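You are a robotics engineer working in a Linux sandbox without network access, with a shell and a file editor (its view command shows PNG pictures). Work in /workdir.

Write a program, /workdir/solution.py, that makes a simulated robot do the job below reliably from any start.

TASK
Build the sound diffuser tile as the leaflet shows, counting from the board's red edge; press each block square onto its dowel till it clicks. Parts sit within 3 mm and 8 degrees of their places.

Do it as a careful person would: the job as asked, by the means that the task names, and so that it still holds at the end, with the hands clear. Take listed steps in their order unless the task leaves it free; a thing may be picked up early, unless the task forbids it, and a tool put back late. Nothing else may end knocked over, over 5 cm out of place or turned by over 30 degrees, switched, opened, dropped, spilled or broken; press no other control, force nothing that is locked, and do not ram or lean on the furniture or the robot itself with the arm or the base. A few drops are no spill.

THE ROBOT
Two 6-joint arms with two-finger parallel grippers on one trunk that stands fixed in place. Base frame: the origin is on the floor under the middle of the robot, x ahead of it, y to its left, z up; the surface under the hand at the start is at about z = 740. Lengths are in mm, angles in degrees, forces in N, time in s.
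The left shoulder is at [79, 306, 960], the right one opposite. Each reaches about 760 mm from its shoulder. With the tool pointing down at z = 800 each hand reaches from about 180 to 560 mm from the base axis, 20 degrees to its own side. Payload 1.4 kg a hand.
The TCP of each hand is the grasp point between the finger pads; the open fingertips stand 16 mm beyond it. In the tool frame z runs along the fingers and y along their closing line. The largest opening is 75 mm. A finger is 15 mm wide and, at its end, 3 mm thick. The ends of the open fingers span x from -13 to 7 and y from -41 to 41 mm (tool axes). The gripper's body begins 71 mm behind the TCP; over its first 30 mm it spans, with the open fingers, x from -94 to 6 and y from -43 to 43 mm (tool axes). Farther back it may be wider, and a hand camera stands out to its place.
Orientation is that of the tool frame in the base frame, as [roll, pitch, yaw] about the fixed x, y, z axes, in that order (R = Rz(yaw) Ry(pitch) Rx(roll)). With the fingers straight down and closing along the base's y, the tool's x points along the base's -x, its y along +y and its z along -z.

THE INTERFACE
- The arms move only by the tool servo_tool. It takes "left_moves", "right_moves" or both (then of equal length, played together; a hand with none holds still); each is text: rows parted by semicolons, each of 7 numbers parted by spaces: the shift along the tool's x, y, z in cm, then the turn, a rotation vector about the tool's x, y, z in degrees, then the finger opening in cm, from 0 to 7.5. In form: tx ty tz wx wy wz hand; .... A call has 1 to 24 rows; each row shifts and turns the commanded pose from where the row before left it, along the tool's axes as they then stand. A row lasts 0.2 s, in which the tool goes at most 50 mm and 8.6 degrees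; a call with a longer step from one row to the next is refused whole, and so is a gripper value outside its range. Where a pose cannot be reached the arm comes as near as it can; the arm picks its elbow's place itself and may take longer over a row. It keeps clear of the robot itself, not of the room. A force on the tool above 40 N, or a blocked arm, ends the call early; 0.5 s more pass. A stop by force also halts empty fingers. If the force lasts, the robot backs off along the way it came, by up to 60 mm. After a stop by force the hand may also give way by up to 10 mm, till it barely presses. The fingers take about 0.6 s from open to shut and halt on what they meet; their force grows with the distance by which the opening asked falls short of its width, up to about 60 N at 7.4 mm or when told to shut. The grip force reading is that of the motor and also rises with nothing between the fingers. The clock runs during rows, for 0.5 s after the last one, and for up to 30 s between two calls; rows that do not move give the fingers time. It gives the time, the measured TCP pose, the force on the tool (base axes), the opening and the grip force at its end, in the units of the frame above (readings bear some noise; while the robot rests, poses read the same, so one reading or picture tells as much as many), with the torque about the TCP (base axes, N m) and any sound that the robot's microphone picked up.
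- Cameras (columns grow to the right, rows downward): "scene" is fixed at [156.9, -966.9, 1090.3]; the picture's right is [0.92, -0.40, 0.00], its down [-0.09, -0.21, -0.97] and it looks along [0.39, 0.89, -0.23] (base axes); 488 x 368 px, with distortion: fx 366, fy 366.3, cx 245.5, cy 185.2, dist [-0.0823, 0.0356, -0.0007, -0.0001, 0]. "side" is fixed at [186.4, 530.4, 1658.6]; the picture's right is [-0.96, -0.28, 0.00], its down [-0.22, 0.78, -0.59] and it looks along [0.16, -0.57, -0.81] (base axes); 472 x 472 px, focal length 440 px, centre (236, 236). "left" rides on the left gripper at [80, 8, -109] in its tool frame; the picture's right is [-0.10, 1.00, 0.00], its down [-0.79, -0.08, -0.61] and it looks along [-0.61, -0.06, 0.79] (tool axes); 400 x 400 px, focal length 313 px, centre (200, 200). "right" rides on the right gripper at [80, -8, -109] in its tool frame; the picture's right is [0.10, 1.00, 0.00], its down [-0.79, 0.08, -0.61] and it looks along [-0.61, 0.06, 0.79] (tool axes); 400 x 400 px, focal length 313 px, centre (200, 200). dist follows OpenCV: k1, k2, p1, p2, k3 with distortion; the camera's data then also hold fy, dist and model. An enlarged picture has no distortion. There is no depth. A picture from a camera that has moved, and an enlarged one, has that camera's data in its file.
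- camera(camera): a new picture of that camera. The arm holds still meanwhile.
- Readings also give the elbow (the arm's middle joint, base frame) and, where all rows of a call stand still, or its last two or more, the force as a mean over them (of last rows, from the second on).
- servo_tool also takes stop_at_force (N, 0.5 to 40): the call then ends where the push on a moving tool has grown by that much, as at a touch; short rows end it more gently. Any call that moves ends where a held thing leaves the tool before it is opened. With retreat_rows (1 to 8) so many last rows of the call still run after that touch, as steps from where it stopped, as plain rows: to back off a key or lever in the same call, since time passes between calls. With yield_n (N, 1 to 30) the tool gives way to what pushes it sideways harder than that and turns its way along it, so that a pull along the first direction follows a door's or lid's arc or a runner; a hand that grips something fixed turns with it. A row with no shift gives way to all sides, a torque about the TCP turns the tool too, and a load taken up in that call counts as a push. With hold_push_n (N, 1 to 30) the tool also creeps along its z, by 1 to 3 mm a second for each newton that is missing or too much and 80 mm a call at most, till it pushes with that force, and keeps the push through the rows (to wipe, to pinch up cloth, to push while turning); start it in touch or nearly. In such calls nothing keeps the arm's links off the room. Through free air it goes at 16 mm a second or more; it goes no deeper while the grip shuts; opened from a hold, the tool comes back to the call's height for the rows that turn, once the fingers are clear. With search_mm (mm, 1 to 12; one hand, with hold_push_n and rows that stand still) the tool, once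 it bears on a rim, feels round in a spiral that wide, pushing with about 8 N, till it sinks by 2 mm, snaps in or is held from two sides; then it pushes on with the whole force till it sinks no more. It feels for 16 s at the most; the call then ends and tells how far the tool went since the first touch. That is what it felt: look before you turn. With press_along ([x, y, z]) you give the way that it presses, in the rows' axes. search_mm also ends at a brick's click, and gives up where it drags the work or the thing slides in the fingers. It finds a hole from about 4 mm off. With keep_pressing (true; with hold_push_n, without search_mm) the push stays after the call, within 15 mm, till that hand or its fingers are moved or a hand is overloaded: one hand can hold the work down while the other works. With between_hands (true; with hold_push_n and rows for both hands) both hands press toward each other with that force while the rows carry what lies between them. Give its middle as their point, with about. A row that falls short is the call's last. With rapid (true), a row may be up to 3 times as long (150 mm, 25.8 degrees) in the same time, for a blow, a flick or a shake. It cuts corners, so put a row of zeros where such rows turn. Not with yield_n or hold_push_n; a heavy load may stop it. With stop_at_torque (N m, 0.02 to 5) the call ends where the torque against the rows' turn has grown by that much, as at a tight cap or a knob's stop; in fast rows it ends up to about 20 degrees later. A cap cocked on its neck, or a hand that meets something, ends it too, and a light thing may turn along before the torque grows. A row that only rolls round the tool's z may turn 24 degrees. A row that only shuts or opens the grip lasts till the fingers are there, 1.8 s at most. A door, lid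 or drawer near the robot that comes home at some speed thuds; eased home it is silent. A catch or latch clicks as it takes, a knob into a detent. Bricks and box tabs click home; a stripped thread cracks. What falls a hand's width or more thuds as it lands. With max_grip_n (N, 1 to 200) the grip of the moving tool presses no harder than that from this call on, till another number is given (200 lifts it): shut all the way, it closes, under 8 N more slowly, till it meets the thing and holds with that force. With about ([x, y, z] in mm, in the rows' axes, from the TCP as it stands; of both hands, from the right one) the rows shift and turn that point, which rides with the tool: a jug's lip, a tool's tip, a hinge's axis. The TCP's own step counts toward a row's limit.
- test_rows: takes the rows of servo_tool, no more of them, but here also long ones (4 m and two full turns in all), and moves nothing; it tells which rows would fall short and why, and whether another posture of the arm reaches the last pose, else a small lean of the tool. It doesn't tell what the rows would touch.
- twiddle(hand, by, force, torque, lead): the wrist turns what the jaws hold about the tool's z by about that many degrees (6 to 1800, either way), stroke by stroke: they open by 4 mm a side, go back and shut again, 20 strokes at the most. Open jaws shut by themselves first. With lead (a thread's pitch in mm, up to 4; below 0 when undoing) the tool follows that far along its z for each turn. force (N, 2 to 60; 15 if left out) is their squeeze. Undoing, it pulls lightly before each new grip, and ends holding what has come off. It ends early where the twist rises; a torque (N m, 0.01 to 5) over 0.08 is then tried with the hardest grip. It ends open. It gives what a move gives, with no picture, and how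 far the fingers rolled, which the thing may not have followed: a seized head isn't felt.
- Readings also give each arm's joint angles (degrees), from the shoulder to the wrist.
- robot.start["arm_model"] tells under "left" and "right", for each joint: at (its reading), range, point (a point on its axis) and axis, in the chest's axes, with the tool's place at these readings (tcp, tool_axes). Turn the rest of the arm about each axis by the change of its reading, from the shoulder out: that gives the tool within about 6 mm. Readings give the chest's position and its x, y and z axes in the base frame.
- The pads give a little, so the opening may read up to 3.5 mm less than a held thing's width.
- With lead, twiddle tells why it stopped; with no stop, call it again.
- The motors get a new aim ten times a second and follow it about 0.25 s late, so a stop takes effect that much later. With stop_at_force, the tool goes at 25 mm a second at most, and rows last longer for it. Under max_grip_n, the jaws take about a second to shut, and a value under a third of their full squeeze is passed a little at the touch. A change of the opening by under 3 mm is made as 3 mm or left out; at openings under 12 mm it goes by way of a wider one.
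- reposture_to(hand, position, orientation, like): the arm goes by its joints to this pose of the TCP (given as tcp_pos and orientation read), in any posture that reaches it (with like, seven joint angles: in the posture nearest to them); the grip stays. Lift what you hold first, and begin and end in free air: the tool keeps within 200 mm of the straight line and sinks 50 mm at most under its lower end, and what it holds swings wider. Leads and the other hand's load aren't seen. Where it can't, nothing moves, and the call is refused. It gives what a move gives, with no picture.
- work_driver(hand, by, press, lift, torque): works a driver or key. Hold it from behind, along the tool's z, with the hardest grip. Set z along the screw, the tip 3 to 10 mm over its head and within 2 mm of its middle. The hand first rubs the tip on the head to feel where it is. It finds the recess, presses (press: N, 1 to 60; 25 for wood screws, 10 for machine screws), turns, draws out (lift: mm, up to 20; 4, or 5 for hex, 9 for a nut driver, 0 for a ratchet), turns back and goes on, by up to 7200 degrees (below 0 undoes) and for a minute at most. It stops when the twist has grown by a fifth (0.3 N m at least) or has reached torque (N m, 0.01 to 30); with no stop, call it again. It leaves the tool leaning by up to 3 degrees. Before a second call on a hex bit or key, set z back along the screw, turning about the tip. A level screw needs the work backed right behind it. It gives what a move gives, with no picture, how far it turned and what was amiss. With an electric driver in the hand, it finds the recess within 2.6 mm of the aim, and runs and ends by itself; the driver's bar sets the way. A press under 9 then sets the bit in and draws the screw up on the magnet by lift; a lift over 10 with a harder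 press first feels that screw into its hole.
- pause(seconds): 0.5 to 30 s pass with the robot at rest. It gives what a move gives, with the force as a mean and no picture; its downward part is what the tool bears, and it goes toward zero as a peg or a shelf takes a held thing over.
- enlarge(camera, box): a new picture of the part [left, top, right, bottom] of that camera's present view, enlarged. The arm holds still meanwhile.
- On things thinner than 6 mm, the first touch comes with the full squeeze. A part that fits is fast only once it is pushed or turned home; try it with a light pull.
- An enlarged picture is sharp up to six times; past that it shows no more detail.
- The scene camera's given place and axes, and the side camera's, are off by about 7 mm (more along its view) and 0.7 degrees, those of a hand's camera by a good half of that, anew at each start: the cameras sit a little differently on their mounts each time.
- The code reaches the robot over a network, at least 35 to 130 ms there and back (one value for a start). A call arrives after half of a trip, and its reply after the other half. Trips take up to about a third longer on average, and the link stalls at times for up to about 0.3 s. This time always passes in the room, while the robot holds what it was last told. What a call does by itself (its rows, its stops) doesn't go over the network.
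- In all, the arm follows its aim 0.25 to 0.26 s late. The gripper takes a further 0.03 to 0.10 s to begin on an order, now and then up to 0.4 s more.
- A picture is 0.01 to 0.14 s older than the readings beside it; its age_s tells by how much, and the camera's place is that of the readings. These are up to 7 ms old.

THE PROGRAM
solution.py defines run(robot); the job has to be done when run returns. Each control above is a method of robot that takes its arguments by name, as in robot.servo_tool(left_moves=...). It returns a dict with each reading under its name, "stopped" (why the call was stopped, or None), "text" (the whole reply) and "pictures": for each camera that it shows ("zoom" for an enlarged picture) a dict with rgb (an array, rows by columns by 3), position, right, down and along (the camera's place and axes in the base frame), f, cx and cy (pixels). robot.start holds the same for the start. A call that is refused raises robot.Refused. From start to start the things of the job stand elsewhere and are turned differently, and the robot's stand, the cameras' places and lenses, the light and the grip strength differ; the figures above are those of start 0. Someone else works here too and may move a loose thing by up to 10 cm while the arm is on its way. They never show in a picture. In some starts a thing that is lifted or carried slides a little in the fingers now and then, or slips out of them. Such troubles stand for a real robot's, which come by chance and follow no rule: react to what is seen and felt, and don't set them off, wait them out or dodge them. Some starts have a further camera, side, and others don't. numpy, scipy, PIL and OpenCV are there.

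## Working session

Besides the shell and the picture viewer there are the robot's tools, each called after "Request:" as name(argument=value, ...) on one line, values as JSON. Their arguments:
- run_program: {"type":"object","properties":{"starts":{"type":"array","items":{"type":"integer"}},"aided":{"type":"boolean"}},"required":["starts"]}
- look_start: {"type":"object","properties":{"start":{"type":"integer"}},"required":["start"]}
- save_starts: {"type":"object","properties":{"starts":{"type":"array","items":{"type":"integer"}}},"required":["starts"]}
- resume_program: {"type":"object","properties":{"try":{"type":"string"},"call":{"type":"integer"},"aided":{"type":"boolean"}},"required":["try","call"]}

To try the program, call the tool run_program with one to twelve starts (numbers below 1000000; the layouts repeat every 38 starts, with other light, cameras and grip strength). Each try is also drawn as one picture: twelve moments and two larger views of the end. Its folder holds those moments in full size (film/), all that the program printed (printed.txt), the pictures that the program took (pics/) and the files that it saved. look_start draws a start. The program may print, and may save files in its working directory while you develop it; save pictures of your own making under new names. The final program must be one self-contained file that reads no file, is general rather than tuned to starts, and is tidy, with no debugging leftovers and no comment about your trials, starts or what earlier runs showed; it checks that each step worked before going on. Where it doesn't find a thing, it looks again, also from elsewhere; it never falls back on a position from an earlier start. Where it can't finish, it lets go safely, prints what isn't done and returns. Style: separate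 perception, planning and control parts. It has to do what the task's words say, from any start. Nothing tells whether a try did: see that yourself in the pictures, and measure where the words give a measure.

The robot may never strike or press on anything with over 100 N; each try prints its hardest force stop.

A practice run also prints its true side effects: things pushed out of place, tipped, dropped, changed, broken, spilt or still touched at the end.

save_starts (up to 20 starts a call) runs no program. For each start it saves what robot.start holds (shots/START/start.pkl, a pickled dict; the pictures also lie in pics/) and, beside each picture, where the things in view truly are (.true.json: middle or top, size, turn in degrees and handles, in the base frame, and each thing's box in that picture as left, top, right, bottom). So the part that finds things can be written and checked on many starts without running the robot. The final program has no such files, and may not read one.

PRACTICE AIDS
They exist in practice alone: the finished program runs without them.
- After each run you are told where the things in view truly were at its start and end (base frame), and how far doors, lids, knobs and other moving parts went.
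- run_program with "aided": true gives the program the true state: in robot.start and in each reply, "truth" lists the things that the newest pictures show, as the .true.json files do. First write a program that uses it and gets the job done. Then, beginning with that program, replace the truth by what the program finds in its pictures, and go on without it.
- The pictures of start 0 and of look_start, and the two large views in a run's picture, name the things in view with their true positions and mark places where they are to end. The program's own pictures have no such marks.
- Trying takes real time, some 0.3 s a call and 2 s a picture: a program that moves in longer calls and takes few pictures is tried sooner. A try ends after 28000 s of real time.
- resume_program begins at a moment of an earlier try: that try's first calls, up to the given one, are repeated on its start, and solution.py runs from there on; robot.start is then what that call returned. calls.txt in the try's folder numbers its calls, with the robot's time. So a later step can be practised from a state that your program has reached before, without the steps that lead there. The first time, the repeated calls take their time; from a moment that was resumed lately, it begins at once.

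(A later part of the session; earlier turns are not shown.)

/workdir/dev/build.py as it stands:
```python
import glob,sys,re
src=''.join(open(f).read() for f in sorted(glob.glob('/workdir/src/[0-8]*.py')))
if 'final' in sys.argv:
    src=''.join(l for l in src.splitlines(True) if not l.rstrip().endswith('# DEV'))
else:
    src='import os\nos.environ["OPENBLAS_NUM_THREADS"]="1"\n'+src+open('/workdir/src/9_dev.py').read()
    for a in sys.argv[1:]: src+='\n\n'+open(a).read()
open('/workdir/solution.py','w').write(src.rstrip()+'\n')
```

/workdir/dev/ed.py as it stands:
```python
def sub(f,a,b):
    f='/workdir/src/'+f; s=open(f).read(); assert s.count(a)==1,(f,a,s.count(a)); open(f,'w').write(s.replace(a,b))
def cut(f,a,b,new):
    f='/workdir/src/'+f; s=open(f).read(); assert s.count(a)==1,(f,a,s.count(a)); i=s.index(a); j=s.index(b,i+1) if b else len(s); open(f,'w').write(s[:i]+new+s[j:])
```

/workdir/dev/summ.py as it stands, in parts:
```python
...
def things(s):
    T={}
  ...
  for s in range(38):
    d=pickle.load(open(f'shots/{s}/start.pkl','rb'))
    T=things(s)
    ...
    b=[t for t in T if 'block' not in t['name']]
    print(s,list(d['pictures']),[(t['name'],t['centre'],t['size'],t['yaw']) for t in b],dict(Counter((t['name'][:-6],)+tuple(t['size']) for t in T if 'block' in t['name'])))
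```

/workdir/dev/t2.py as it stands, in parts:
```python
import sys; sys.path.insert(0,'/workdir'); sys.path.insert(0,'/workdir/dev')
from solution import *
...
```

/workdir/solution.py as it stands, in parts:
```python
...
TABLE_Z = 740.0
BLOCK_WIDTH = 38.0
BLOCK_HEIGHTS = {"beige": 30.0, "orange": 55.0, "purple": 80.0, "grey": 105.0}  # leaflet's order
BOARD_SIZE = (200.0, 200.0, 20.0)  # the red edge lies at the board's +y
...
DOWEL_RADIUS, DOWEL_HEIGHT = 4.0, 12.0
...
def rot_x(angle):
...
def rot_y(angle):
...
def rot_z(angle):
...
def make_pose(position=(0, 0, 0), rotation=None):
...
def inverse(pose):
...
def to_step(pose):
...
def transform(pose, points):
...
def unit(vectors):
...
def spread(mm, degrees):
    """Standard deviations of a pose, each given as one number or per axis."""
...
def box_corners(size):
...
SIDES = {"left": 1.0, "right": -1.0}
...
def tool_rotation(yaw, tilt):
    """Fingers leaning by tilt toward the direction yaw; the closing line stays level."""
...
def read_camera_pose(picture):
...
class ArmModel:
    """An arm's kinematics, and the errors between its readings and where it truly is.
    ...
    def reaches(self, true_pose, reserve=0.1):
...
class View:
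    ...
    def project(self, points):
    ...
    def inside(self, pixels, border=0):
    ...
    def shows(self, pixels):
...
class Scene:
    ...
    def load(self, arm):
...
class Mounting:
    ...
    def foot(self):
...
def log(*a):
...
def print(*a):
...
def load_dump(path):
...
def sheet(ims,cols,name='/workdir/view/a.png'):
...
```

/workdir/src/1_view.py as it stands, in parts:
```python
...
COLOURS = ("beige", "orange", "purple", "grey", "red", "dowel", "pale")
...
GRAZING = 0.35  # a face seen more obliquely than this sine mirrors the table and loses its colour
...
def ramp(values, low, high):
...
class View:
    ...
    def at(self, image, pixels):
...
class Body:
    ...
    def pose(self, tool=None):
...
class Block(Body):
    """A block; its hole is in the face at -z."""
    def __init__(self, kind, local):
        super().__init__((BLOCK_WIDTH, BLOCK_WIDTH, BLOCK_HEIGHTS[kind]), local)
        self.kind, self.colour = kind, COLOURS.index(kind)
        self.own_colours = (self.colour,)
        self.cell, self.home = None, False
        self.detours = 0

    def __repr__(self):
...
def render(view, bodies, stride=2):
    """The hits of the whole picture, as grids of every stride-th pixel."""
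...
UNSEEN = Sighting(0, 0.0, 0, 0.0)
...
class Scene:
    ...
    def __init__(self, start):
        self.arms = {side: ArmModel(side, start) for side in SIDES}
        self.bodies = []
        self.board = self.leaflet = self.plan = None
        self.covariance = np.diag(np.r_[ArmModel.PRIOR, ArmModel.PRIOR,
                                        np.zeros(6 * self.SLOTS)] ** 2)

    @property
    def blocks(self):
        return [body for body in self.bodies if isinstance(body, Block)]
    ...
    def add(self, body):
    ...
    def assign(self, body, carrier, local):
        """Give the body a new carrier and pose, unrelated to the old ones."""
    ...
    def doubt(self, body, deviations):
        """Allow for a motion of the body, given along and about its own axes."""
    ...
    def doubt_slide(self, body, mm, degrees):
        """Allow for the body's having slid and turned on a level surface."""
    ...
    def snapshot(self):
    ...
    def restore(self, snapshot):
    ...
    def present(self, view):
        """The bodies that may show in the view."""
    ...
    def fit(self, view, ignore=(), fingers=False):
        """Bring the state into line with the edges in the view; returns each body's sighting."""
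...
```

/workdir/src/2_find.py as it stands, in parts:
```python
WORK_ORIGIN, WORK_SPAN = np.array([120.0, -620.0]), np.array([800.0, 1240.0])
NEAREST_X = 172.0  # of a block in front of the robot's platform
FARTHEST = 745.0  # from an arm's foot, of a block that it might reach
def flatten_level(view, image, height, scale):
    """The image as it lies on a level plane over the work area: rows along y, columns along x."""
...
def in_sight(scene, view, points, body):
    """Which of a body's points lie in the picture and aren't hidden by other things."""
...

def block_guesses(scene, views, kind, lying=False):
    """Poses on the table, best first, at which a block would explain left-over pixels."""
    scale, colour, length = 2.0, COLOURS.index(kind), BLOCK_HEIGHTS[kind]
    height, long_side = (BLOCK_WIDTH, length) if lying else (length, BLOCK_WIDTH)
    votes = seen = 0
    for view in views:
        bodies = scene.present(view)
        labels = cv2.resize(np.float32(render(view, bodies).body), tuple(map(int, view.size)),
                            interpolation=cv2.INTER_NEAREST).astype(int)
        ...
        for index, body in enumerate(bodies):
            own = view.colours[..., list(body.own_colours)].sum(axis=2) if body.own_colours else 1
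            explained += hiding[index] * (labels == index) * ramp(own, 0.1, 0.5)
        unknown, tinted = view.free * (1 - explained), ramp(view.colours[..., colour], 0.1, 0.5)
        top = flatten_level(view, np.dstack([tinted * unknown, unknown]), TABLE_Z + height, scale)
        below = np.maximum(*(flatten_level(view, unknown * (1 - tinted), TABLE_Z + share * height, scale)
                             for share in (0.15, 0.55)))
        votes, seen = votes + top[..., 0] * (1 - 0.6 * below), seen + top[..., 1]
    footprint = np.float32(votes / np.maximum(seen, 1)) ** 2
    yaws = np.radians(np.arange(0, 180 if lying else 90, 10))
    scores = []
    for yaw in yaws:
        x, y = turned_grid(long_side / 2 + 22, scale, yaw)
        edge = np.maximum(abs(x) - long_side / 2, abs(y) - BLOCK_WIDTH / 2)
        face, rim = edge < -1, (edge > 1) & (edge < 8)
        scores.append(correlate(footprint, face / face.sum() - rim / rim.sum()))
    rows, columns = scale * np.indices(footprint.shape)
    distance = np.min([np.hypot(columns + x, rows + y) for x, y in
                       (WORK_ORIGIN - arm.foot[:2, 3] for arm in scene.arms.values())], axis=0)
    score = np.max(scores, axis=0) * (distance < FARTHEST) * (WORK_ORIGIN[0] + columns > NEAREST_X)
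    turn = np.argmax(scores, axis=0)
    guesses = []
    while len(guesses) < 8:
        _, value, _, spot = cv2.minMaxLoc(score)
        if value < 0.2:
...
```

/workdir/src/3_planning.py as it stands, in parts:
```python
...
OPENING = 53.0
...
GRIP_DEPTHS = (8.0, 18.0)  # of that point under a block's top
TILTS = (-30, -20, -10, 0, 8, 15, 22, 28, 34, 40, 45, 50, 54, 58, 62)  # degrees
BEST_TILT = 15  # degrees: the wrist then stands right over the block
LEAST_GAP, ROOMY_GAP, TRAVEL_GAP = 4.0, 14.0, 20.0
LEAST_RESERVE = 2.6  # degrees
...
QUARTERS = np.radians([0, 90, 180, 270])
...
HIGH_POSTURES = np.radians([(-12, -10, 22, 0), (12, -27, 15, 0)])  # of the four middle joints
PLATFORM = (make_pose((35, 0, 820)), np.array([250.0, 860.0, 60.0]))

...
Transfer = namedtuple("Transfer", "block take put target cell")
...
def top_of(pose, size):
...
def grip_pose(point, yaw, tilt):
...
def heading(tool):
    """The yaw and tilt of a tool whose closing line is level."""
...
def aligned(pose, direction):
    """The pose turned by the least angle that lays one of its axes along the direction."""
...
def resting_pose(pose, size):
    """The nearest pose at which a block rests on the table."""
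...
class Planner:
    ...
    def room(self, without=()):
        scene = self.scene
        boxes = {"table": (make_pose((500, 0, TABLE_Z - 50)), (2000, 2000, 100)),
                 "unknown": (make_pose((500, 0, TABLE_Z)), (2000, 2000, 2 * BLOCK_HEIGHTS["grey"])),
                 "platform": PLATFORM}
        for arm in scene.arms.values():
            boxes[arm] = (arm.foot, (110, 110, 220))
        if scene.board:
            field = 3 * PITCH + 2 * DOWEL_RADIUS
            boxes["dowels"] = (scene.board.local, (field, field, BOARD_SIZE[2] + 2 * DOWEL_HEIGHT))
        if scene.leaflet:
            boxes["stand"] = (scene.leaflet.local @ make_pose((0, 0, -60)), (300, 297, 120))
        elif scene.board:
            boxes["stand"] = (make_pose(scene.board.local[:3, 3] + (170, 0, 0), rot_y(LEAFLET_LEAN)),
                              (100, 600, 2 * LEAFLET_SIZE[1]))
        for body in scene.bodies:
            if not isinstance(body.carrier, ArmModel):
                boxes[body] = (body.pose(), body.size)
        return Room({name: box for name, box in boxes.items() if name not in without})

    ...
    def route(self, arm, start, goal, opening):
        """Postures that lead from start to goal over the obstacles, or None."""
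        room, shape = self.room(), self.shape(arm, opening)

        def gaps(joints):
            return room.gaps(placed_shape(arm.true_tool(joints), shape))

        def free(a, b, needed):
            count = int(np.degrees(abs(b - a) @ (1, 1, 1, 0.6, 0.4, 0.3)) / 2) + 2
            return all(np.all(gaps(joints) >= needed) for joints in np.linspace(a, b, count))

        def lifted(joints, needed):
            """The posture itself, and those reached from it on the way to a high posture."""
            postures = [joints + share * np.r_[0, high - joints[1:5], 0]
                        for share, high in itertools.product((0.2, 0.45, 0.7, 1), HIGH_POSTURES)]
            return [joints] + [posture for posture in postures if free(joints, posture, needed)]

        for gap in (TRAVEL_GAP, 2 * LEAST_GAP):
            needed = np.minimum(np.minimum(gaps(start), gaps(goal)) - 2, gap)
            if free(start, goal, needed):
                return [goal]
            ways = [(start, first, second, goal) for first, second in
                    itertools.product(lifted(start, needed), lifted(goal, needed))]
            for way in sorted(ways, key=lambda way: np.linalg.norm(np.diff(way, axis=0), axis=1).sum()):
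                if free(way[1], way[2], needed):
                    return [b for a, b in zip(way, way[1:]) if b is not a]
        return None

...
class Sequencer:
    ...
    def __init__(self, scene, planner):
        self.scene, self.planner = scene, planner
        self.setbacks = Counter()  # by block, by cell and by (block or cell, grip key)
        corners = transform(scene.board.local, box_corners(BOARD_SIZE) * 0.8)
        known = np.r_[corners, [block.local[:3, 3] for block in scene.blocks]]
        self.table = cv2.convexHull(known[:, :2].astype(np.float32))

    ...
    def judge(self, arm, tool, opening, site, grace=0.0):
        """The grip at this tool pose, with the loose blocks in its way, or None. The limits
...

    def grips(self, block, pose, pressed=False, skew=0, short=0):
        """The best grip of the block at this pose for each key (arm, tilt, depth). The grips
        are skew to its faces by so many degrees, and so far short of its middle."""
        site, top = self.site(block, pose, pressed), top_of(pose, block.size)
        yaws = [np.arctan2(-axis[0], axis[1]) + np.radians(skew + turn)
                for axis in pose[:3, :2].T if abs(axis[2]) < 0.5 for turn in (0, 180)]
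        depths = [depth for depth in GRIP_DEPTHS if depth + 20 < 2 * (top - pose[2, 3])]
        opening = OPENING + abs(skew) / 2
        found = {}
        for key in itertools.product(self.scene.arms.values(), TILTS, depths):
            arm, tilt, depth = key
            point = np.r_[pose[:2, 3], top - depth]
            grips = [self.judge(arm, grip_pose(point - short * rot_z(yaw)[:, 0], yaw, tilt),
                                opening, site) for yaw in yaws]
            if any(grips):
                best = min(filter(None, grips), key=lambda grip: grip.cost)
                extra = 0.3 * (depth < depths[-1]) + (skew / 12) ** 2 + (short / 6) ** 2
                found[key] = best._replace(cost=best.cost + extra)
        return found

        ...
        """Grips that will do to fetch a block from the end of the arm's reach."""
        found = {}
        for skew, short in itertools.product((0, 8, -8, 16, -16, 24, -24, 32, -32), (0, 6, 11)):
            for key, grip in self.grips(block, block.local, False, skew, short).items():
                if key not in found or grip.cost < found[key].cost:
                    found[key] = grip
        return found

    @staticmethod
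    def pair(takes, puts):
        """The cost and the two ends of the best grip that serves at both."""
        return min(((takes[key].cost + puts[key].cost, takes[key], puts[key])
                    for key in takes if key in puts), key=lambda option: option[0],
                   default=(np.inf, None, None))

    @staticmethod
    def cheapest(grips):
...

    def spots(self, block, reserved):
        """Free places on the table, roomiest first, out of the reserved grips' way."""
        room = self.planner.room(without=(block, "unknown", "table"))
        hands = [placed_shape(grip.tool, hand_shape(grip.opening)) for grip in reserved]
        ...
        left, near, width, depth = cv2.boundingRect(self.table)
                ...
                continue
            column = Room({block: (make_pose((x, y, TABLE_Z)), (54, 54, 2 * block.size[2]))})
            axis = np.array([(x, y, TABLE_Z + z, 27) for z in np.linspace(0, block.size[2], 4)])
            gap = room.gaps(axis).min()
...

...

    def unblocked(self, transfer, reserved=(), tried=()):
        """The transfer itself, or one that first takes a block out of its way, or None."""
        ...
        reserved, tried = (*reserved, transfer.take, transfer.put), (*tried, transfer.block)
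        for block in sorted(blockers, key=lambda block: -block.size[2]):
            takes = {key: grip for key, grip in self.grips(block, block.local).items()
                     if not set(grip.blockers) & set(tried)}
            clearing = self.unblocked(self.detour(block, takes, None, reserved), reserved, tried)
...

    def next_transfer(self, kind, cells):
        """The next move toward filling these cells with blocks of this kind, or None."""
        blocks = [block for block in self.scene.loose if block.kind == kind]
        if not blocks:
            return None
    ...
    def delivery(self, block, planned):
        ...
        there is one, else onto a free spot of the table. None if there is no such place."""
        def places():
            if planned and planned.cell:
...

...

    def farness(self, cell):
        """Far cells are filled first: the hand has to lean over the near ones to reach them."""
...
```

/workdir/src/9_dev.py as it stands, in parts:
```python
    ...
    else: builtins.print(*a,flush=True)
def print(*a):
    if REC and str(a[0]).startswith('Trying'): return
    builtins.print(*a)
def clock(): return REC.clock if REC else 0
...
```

```bash
cd /workdir && cat > /tmp/p.py <<'E'
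import sys,glob; sys.path.insert(0,'/workdir')
from solution import *
ims=[]
for run,p,k0 in (('016_start13',(256,183,759),60),('016_start1',(204,55,759),135),('016_start8',(313,-429,759),113)):
    p=np.array(p,float); row=[]
    for f in sorted(glob.glob('/workdir/runs/%s/dump/*'%run))[k0-1:]:
        sc,v=load_dump(f); u=v.project(p)
        if v.shows(u) and v.inside(u,25): row.append(cv2.resize(cv2.getRectSubPix(v.rgb[...,::-1].astype(np.uint8),(120,120),tuple(u)),(200,200),interpolation=cv2.INTER_CUBIC))
    ims+=(row+[np.zeros((200,200,3),np.uint8)]*6)[:6]
sheet(ims,6)
E
python3 /tmp/p.py; grep -B4 -A4 "pop, pop" runs/016_start14/log.txt
```

```text
   thread 4.0 [ 1.  -0.1  1.7]
   pressed 21.0 6 [-0.8, -0.2, 19.6] [ 0.6 -0.2  0.3]
   sight [ 0.6 -0.3  0.7] tile 384 0.97
   pressed 24.0 7 [-5.8, -1.3, 23.8] [ 0.8 -0.2  0.2]
!! 244 450.4 None ['heard: pop, pop']
   sight [-3.1 -1.3 -3.5] tile 376 0.96
   pressed 27.0 7 [-0.4, 2.0, 25.0] [ 0.9  1.1 -0.1]
   HOME
TRANSFER 462.7 252 orange block [ 289.7 -371.7] right [44.6 22. ] (3, 1) [85.1 22. ]
```

View /workdir/view/a.png

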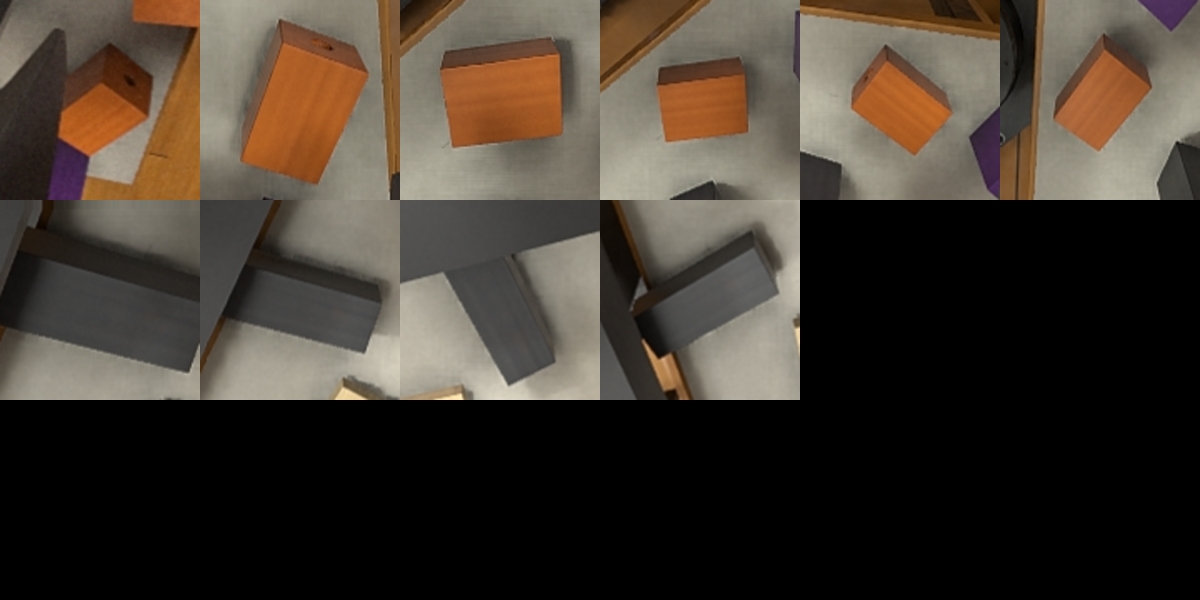

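```bash
cd /workdir && cat > /tmp/p.py <<'E'
import sys,glob; sys.path.insert(0,'/workdir'); sys.path.insert(0,'/workdir/dev')
from solution import *
from summ import things
R=[]
for s in range(38):
    T=things(s); b=[t for t in T if 'board' in t['name']][0]['centre']; f=max((t['centre'] for t in T),key=lambda c:c[0]); R.append((round(f[0]-b[0]),s,round(b[0]),f))
R.sort(reverse=True); print([r[:3] for r in R])
ims=[]
for d,s,bx,f in R[:6]:
    st=pickle.load(open(f'shots/{s}/start.pkl','rb')); p=st['pictures']['scene']; im=cv2.resize(np.array(p['rgb'])[...,::-1],None,fx=2,fy=2)
    C=read_camera_pose(p); K=np.array([[p['f'],0,p['cx']],[0,p.get('fy',p['f']),p['cy']],[0,0,1]])
    pr=lambda X: cv2.projectPoints(transform(inverse(C),X),np.zeros(3),np.zeros(3),K,np.array(p.get('dist',[0]*5),float))[0][:,0]*2
    for dx,c in ((280,(0,255,0)),(320,(0,255,255)),(360,(0,0,255))):
        u=pr([(bx+dx,f[1]+y,740) for y in range(-150,151,30)]); cv2.polylines(im,[u.astype(np.int32)],False,c,1)
    u=pr([(f[0],f[1],780)])[0]; im=cv2.getRectSubPix(im,(330,260),tuple(u)); cv2.putText(im,str(s),(5,20),0,.7,(0,255,255),2); ims.append(im)
sheet(ims,3)
E
python3 /tmp/p.py
```

```text
[(266, 0, 497), (261, 3, 393), (254, 24, 416), (249, 28, 469), (248, 32, 456), (244, 31, 415), (243, 11, 458), (238, 23, 524), (231, 1, 372), (230, 36, 481), (220, 20, 521), (217, 30, 447), (213, 13, 404), (204, 27, 406), (204, 8, 472), (198, 14, 471), (194, 37, 515), (192, 17, 468), (187, 22, 518), (185, 4, 465), (175, 35, 376), (174, 12, 465), (169, 15, 465), (162, 29, 420), (161, 7, 473), (143, 33, 470), (142, 26, 468), (140, 5, 415), (133, 2, 415), (130, 34, 415), (128, 16, 365), (119, 18, 465), (112, 9, 510), (110, 25, 521), (102, 21, 465), (102, 6, 415), (95, 19, 515), (80, 10, 465)]
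```

View /workdir/view/a.png

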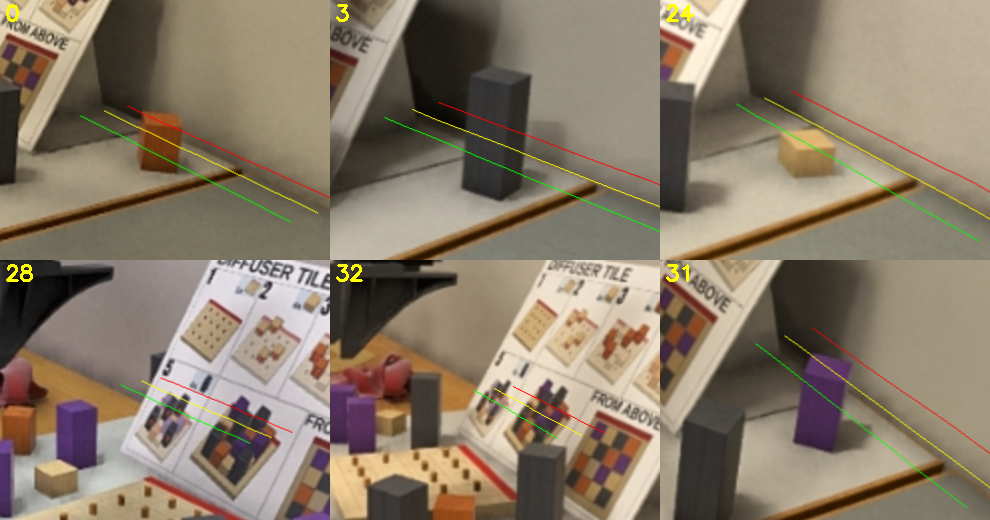

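```bash
cd /workdir && python3 - <<'E'
import sys,glob; sys.path.insert(0,'/workdir')
from solution import *
for d in sorted(glob.glob('runs/01[1456]_*')):
    fs=sorted(glob.glob(d+'/dump/*survey*'))
    if fs: sc,v=load_dump(fs[-1]); L=sc.leaflet.local; print(d[14:],(L-sc.board.local)[:2,3],'%.1f'%np.degrees(np.arctan2(L[1,0],L[0,0])),end='; ')
E
```

```text
Traceback (most recent call last):
  File "<stdin>", line 5, in <module>
TypeError: print() got an unexpected keyword argument 'end'
```

```bash
cd /workdir && sed -i 's/^def print(\*a):/def print(*a,**k):/; s/^    builtins.print(\*a)$/    builtins.print(*a,**k)/' src/9_dev.py && python3 dev/build.py && python3 - <<'E'
import sys,glob; sys.path.insert(0,'/workdir')
from solution import *
for d in sorted(glob.glob('runs/01[1456]_*')):
    fs=sorted(glob.glob(d+'/dump/*survey*'))
    if fs: sc,v=load_dump(fs[-1]); L=sc.leaflet.local; print(d[14:],(L-sc.board.local)[:2,3],'%.1f'%np.degrees(np.arctan2(L[1,0],L[0,0])),end='; ')
E
```

```text
0 [227.1  12. ] -90.3; 1 [202.8  -5. ] -90.5; 11 [218.8  12.7] -91.2; 2 [215.2 -20.6] -89.5; 23 [204.9  51.6] -88.7; 25 [203.9  10.1] -90.0; 4 [202.9  39.4] -91.5; 9 [214.3 -18.6] -90.5; 0 [226.9  12.5] -90.2; 9 [214.3 -19.5] -90.8; 1 [202.6  -4.9] -90.4; 11 [218.6  12.6] -91.2; 3 [218.3 -14.7] -93.9; 5 [209.    0.7] -90.2; 1 [202.7  -5.1] -90.4; 10 [200.5   1.9] -89.5; 12 [209.2   0.9] -90.2; 13 [213.1  45.7] -89.7; 14 [202.1 -30.6] -90.7; 3 [218.4 -14.9] -94.0; 7 [201.   -7.3] -90.8; 8 [202.5  22.6] -90.7; 
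```

```bash
cd /workdir && python3 - <<'E'
import sys; sys.path.insert(0,'dev')
from ed import *
# ---------------- perception
sub('1_view.py','''        self.cell, self.home = None, False
        self.detours = 0
''','''        self.cell = None
        self.tumbled = False  # if so, its hole may prove to be at the other end
        self.detours = 0

    @property
    def upright(self):
        """Whether it stands on the table with its hole down."""
        return self.local[2, 2] > 0.98 and self.local[2, 3] - self.size[2] / 2 < TABLE_Z + 10
''')
sub('1_view.py','''        self.arms = {side: ArmModel(side, start) for side in SIDES}
        self.bodies = []
''','''        self.arms = {side: ArmModel(side, start) for side in SIDES}
        self.clear()

    def clear(self):
        for arm in self.arms.values():
            arm.errors = np.zeros_like(arm.errors)
        self.bodies = []
''')
cut('2_find.py','def block_guesses','    footprint = ','''def leftovers(scene, view, colour):
    """Two layers of the view: what no known thing explains, and what of that has this colour."""
    bodies = scene.present(view)
    labels = cv2.resize(np.float32(render(view, bodies).body), tuple(map(int, view.size)),
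                        interpolation=cv2.INTER_NEAREST).astype(int)
    explained = np.zeros(labels.shape)
    for index, body in enumerate(bodies):
        if body is not scene.board or body.colour == colour:
            own = view.colours[..., list(body.own_colours)].sum(axis=2) if body.own_colours else 1
            explained += (labels == index) * ramp(own, 0.1, 0.5)
    unknown = view.free * (1 - explained)
    return unknown, unknown * ramp(view.colours[..., colour], 0.1, 0.5)


def block_guesses(scene, layers, kind, lying, level):
    """Poses, best first, at which a block resting on that level would explain left-over pixels."""
    scale, length = 2.0, BLOCK_HEIGHTS[kind]
    height, long_side = (BLOCK_WIDTH, length) if lying else (length, BLOCK_WIDTH)
    votes = seen = 0
    for view, (unknown, tinted) in layers.items():
        top = flatten_level(view, np.dstack([tinted, unknown]), level + height, scale)
        below = np.maximum(*(flatten_level(view, unknown - tinted, level + share * height, scale)
                             for share in (0.15, 0.55)))
        votes, seen = votes + top[..., 0] * (1 - 0.6 * below), seen + top[..., 1]
''')
cut('2_find.py','    rows, columns = scale * np.indices',None,'''    places = WORK_ORIGIN + scale * np.dstack(np.indices(footprint.shape)[::-1])
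    if level > TABLE_Z:
        possible = np.linalg.norm(places - scene.board.local[:2, 3], axis=2) < 0.7 * BOARD_SIZE[0]
    else:
        possible = (places[..., 0] > NEAREST_X) & np.any(
            [np.linalg.norm(places - arm.foot[:2, 3], axis=2) < FARTHEST
             for arm in scene.arms.values()], axis=0)
    score, turn = np.max(scores, axis=0) * possible, np.argmax(scores, axis=0)
    guesses = []
    while len(guesses) < (3 if level > TABLE_Z else 8):
        _, value, _, spot = cv2.minMaxLoc(score)
        if value < 0.2:
            break
        rotation = rot_z(yaws[turn[spot[::-1]]]) @ rot_y(np.pi / 2 if lying else 0.0)
        guesses.append(make_pose(np.r_[places[spot[::-1]], level + height / 2], rotation))
        cv2.circle(score, spot, int(30 / scale), 0, -1)
    return guesses


def try_block(scene, views, block):
    """Fit a supposed block to the views; returns how well it matches, 0 to 1. Nothing else
    in the scene changes."""
    before, cameras = scene.snapshot(), [(view.tool, view.camera) for view in views]
    scene.add(block)
    scene.doubt_slide(block, 5.0, 8.0)
    scene.doubt(block, block.tumbled * spread(3.0, 6.0))
    corners = transform(block.local, 0.7 * box_corners(block.size))
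    worth = {view: np.sum(in_sight(scene, view, corners, block))
             / np.linalg.norm((view.camera[:3, 3] - corners[0]) * (1, 1, 0.6)) for view in views}
    best = [view for view in sorted(views, key=worth.get, reverse=True)[:4] if worth[view]]
    sightings = [scene.fit(view).get(block, UNSEEN) for view in best]
    scene.restore(before)
    for view, poses in zip(views, cameras):
        view.tool, view.camera = poses
    return sum(s.marks * s.colour * s.edges for s in sightings) / (sum(s.marks for s in sightings) + 12)


def best_block(scene, views, kind, guess, tumbled):
    """The block that matches the views best near a guessed pose, and how well it does."""
    best = (0.0, None)
    for turn in np.radians([0, 0, 30, -30]):
        block = Block(kind, make_pose(guess[:3, 3], rot_z(turn) @ guess[:3, :3]))
        block.tumbled = tumbled
        quality = try_block(scene, views, block)
        if quality > best[0]:
            best, guess = (quality, block), block.local
        if not 0.15 < best[0] < 0.7:
            break
    log("guess", kind, guess[:2, 3], round(best[0], 2), guess[2, 2:])  # DEV
    return best


def find_blocks(scene, views, ghosts=(), tumbled=False):
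    """Add to the scene the blocks seen in the views, as many as the plan needs, but none at the
    places of ghosts. The plainest come first: they explain what hides the others. Unless they
    may have tumbled, they stand on the table."""
    wanted, ways = Counter(scene.plan.values()), [(False, TABLE_Z)]
    if tumbled:
        heights = {DOWEL_HEIGHT / 2} | {block.size[2] for block in scene.blocks if block.cell}
        levels = [TABLE_Z] + [TABLE_Z + BOARD_SIZE[2] + height for height in heights]
        ways = list(itertools.product((False, True), levels))
    for least, kind in itertools.product((0.62, 0.56, 0.5), reversed(BLOCK_HEIGHTS)):
        missing = wanted[kind] - sum(block.kind == kind for block in scene.blocks)
        if missing <= 0 or not views:
            continue
        layers = {view: leftovers(scene, view, COLOURS.index(kind)) for view in views}
        found = [best_block(scene, views, kind, guess, tumbled)
                 for way in ways for guess in block_guesses(scene, layers, kind, *way)]
        for quality, block in sorted(found, key=lambda entry: -entry[0]):
            taken = [other.pose()[:3, 3] for other in scene.resting] + list(ghosts)
            if quality > least and missing and all(
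                    np.linalg.norm(place - block.local[:3, 3]) > 28 for place in taken):
                scene.add(block)
                scene.doubt_slide(block, 2.0, 3.0)
                scene.doubt(block, tumbled * spread(1.5, 3.0))
                missing -= 1


def find_hole(scene, view, block):
    """Turn a tumbled block end over end if the view shows that its hole isn't where it is thought
    to be; returns whether that was so."""
    angles = np.radians(np.arange(0, 360, 30))
    for sign in (1, -1):
        rings = [transform(block.local, np.c_[radius * np.cos(angles), radius * np.sin(angles),
                                              np.full(len(angles), sign * block.size[2] / 2)])
                 for radius in (1.2, 2.8, 9.0, 12.0)]
        points = np.concatenate(rings)
        facing = sign * block.local[:3, 2] @ unit(view.camera[:3, 3] - points[0])
        if facing < GRAZING or not in_sight(scene, view, points, block).all():
            continue
        middle, around = np.split(view.at(view.rgb, view.project(points)).mean(axis=1), 2)
        contrast = np.percentile(middle, 30) / np.median(around)
        log("NOTE hole", block, sign, round(facing, 2), round(contrast, 2), round(np.median(around)))  # DEV
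        if contrast < 0.75 if sign > 0 else contrast > 0.9:
            scene.assign(block, None, block.local @ make_pose(rotation=rot_x(np.pi)))
            scene.doubt(block, spread(1.0, 2.0))
            return True
    return False


def find_load(scene, view):
    """Search for the held block, which may have slid and swung between the fingers; returns
    whether it was found elsewhere than before."""
    block, before = scene.load(view.arm), scene.snapshot()
    held, others = block.local, [body for body in scene.bodies if body is not block]
    down = -view.tool[2, :3] * (1, 0, 1)
    matches = []
    for slide, swing in itertools.product((0, 6, 12, 18, -6), (0, 7, -7, 14, -14, 22, -22, 32, -32)):
        scene.assign(block, view.arm, make_pose(slide * down, rot_y(np.radians(swing))) @ held)
        scene.doubt(block, spread(3.0, 4.0))
        matches.append((scene.fit(view, ignore=others).get(block, UNSEEN), block.local))
        scene.restore(before)
    sighting, local = max(matches, key=lambda match: match[0].colour * match[0].edges
                          * match[0].marks / (match[0].marks + 12))
    log("NOTE load", sighting, to_step(inverse(held) @ local) * (1, 1, 1, 57, 57, 57))  # DEV
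    if not sighting.good or np.abs(transform(local - held, box_corners(block.size))).max() < 3:
        return False
    scene.assign(block, view.arm, local)
    scene.doubt(block, spread(1.5, 2.0))
    return True


''')
# ---------------- planning
sub('3_planning.py','TILTS = (-30,','TILTS = (-40, -30,')
sub('3_planning.py','''BEST_TILT =''','''FLIP_TILTS = {-40: 50, 50: -40, 54: -36}  # degrees, before and after a quarter turn
BEST_TILT =''')
sub('3_planning.py','''PLATFORM = (''','''WALL_GAP = 96.0  # behind the middle of the leaflet
PLATFORM = (''')
sub('3_planning.py','''(300, 297, 120))
''','''(300, 297, 120))
            boxes["wall"] = (make_pose(scene.leaflet.local[:3, 3] + (WALL_GAP + 100, 0, 0)),
                             (200, 2000, 2000))
''')
sub('3_planning.py','(TRAVEL_GAP, 2 * LEAST_GAP)','(TRAVEL_GAP, 2 * LEAST_GAP, 1.0)')
sub('3_planning.py','# by block, by cell and by (block or cell, grip key)','# by block, by cell and by (arm, tilt)')
cut('3_planning.py','    def grips(self, block, pose, pressed','    @staticmethod\n    def pair','''    def all_grips(self, block, pose, pressed=False, skew=0, short=0, tilts=TILTS):
        """The grips of the block at this pose, each with its key (arm, tilt, depth). They are
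        skew to its faces by so many degrees, and so far short of its middle."""
        site, top = self.site(block, pose, pressed), top_of(pose, block.size)
        middle = transform(pose, (0, 0, min(block.size[2] / 2 - 10, 15)))
        yaws = [np.arctan2(-axis[0], axis[1]) + np.radians(skew + turn)
                for axis in pose[:3, :2].T if abs(axis[2]) < 0.5 for turn in (0, 180)]
        depths = [depth for depth in GRIP_DEPTHS if depth + 19 < 2 * (top - pose[2, 3])]
        for arm, tilt, depth, yaw in itertools.product(self.scene.arms.values(), tilts, depths, yaws):
            point = np.r_[middle[:2], top - depth] - short * rot_z(yaw)[:, 0]
            grip = self.judge(arm, grip_pose(point, yaw, tilt), OPENING + abs(skew) / 2, site)
            if grip:
                extra = 0.3 * (depth < depths[-1]) + (skew / 12) ** 2 + (short / 6) ** 2
                yield (arm, tilt, depth), grip._replace(cost=grip.cost + extra + self.setbacks[arm, tilt])

    @staticmethod
    def best_by_key(grips):
        return dict(sorted(grips, key=lambda entry: -entry[1].cost))

    def grips(self, block, pose, pressed=False):
        return self.best_by_key(self.all_grips(block, pose, pressed))

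    def rough_grips(self, block):
        """Grips that will do to fetch a block from the end of the arm's reach."""
        ways = itertools.product((0, 8, -8, 16, -16, 24, -24, 32, -32), (0, 6, 11))
        return self.best_by_key(entry for skew, short in ways
                                for entry in self.all_grips(block, block.local, False, skew, short))

''')
cut('3_planning.py','    def spots(self','        room = self.planner.room(without=(block, "unk','''    def spots(self, block, reserved, lying=False):
        """Free places on the table, roomiest first, out of the reserved grips' way."""
        radius = np.hypot(BLOCK_WIDTH, max(BLOCK_WIDTH, lying * block.size[2])) / 2
''')
sub('3_planning.py','''(54, 54, 2 * block.size[2]))})''','''2 * np.r_[radius, radius, block.size[2]])})''')
sub('3_planning.py','''(x, y, TABLE_Z + z, 27)''','''(x, y, TABLE_Z + z, radius)''')
sub('3_planning.py','''    def unblocked(self''','''    def set_downs(self, block, arm, local, tilt):
        """The free grips of this tilt, best first, that set a block held so down on the table."""
        lying, puts = abs((tool_rotation(0.0, tilt) @ local[:3, :3])[2, 2]) < 0.7, []
        for (crowding, spot), yaw in itertools.product(self.spots(block, (), lying), range(0, 360, 20)):
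            rotation = tool_rotation(np.radians(yaw), tilt) @ local[:3, :3]
            target = resting_pose(make_pose(np.r_[spot, TABLE_Z], rotation), block.size)
            tool = target @ inverse(local)
            put = arm.reaches(tool, LEAST_RESERVE) and self.judge(
                arm, tool, OPENING, self.site(block, target, False), 2.5)
            if put and not put.blockers:
                puts.append(put._replace(cost=put.cost + crowding))
        return sorted(puts, key=lambda put: put.cost)

    def flips(self, block, pose):
        """Grips, best first, each with the tilt that then turns the block toward upright."""
        found = []
        for (_, tilt, _), grip in self.all_grips(block, pose, tilts=FLIP_TILTS):
            after = np.radians(FLIP_TILTS[tilt])
            turned = tool_rotation(0.0, after) @ (inverse(grip.tool) @ pose)[:3, :3]
            if turned[2, 2] > pose[2, 2] + 0.4:
                found.append((grip, after))
        return sorted(found, key=lambda flip: flip[0].cost)

    def righting(self, block):
        """A transfer that brings a fallen block a step nearer to standing on the table: it is
        turned by a quarter, or else laid where that can be done. None if there is no way."""
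        def promising(pose):
            return pose[2, 2] > 0.9 or any(not grip.blockers for grip, _ in self.flips(block, pose))

        plain = sorted((self.grips(block, block.local) or self.rough_grips(block)).values(),
                       key=lambda grip: grip.cost)
        options = self.flips(block, block.local)[:6] + [(grip, heading(grip.tool)[1]) for grip in plain[:6]]
        for take, tilt in sorted(options, key=lambda option: len(option[0].blockers)):
            local = inverse(take.tool) @ block.local
            put = next((put for put in self.set_downs(block, take.arm, local, tilt)
                        if promising(put.tool @ local)), None)
            transfer = put and self.unblocked(Transfer(block, take, put, put.tool @ local, None))
            if transfer:
                return transfer
        return None

    def unblocked(self''')
sub('3_planning.py','''        for block in sorted(blockers, key=lambda block: -block.size[2]):
            takes = {key: grip for key, grip in self.grips(block, block.local).items()
                     if not set''','''        for block in sorted(blockers, key=lambda block: -block.size[2]):
            takes = {key: grip for key, grip in self.grips(block, block.local).items()
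                     if block.upright and not set''')
sub('3_planning.py','''        blocks = [block for block in self.scene.loose if block.kind == kind]
''','''        for block in self.scene.loose:
            transfer = not block.upright and self.righting(block)
            if transfer:
                return transfer
        blocks = [block for block in self.scene.loose if block.kind == kind and block.upright]
''')
cut('3_planning.py','        def places():','    def farness','''        arm = block.carrier
        if planned:
            if planned.cell:
                seat = self.scene.board.seat(planned.cell, block.kind)
                targets = [seat @ make_pose(rotation=rot_z(turn)) for turn in QUARTERS]
            else:
                targets = [resting_pose(planned.put.tool @ block.local, block.size)]
            site = self.site(block, targets[0], bool(planned.cell))
            puts = [self.judge(arm, target @ inverse(block.local), OPENING, site, 2.5)
                    for target in targets]
            puts = [put for put in puts if put and not put.blockers]
            if puts:
                put = min(puts, key=lambda put: put.cost)
                return Transfer(block, None, put, put.tool @ block.local, planned.cell)
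        level = aligned(block.local, rot_y(np.radians(-BEST_TILT))[:, 2]) @ inverse(block.local)
        upright = np.arctan2(-block.local[0, 2], -block.local[2, 2])
        for tilt in (upright, heading(tool_rotation(0.0, np.radians(BEST_TILT)) @ level[:3, :3])[1]):
            for put in self.set_downs(block, arm, block.local, tilt):
                return Transfer(block, None, put, put.tool @ block.local, None)
        return None

''')
E
python3 - <<'E'
import numpy as np,sys; sys.path.insert(0,'/workdir')
from solution import *
R=tool_rotation(.3,np.radians(25)); L=inverse(make_pose(rotation=R)); print(R.T@[0,0,1]*100, np.degrees(np.arctan2(-L[0,2],-L[2,2])), rot_y(np.radians(-25))[:,2]*100)
E
```

```text
[-42.3   0.  -90.6] 25.000000000000004 [-42.3   0.   90.6]
```

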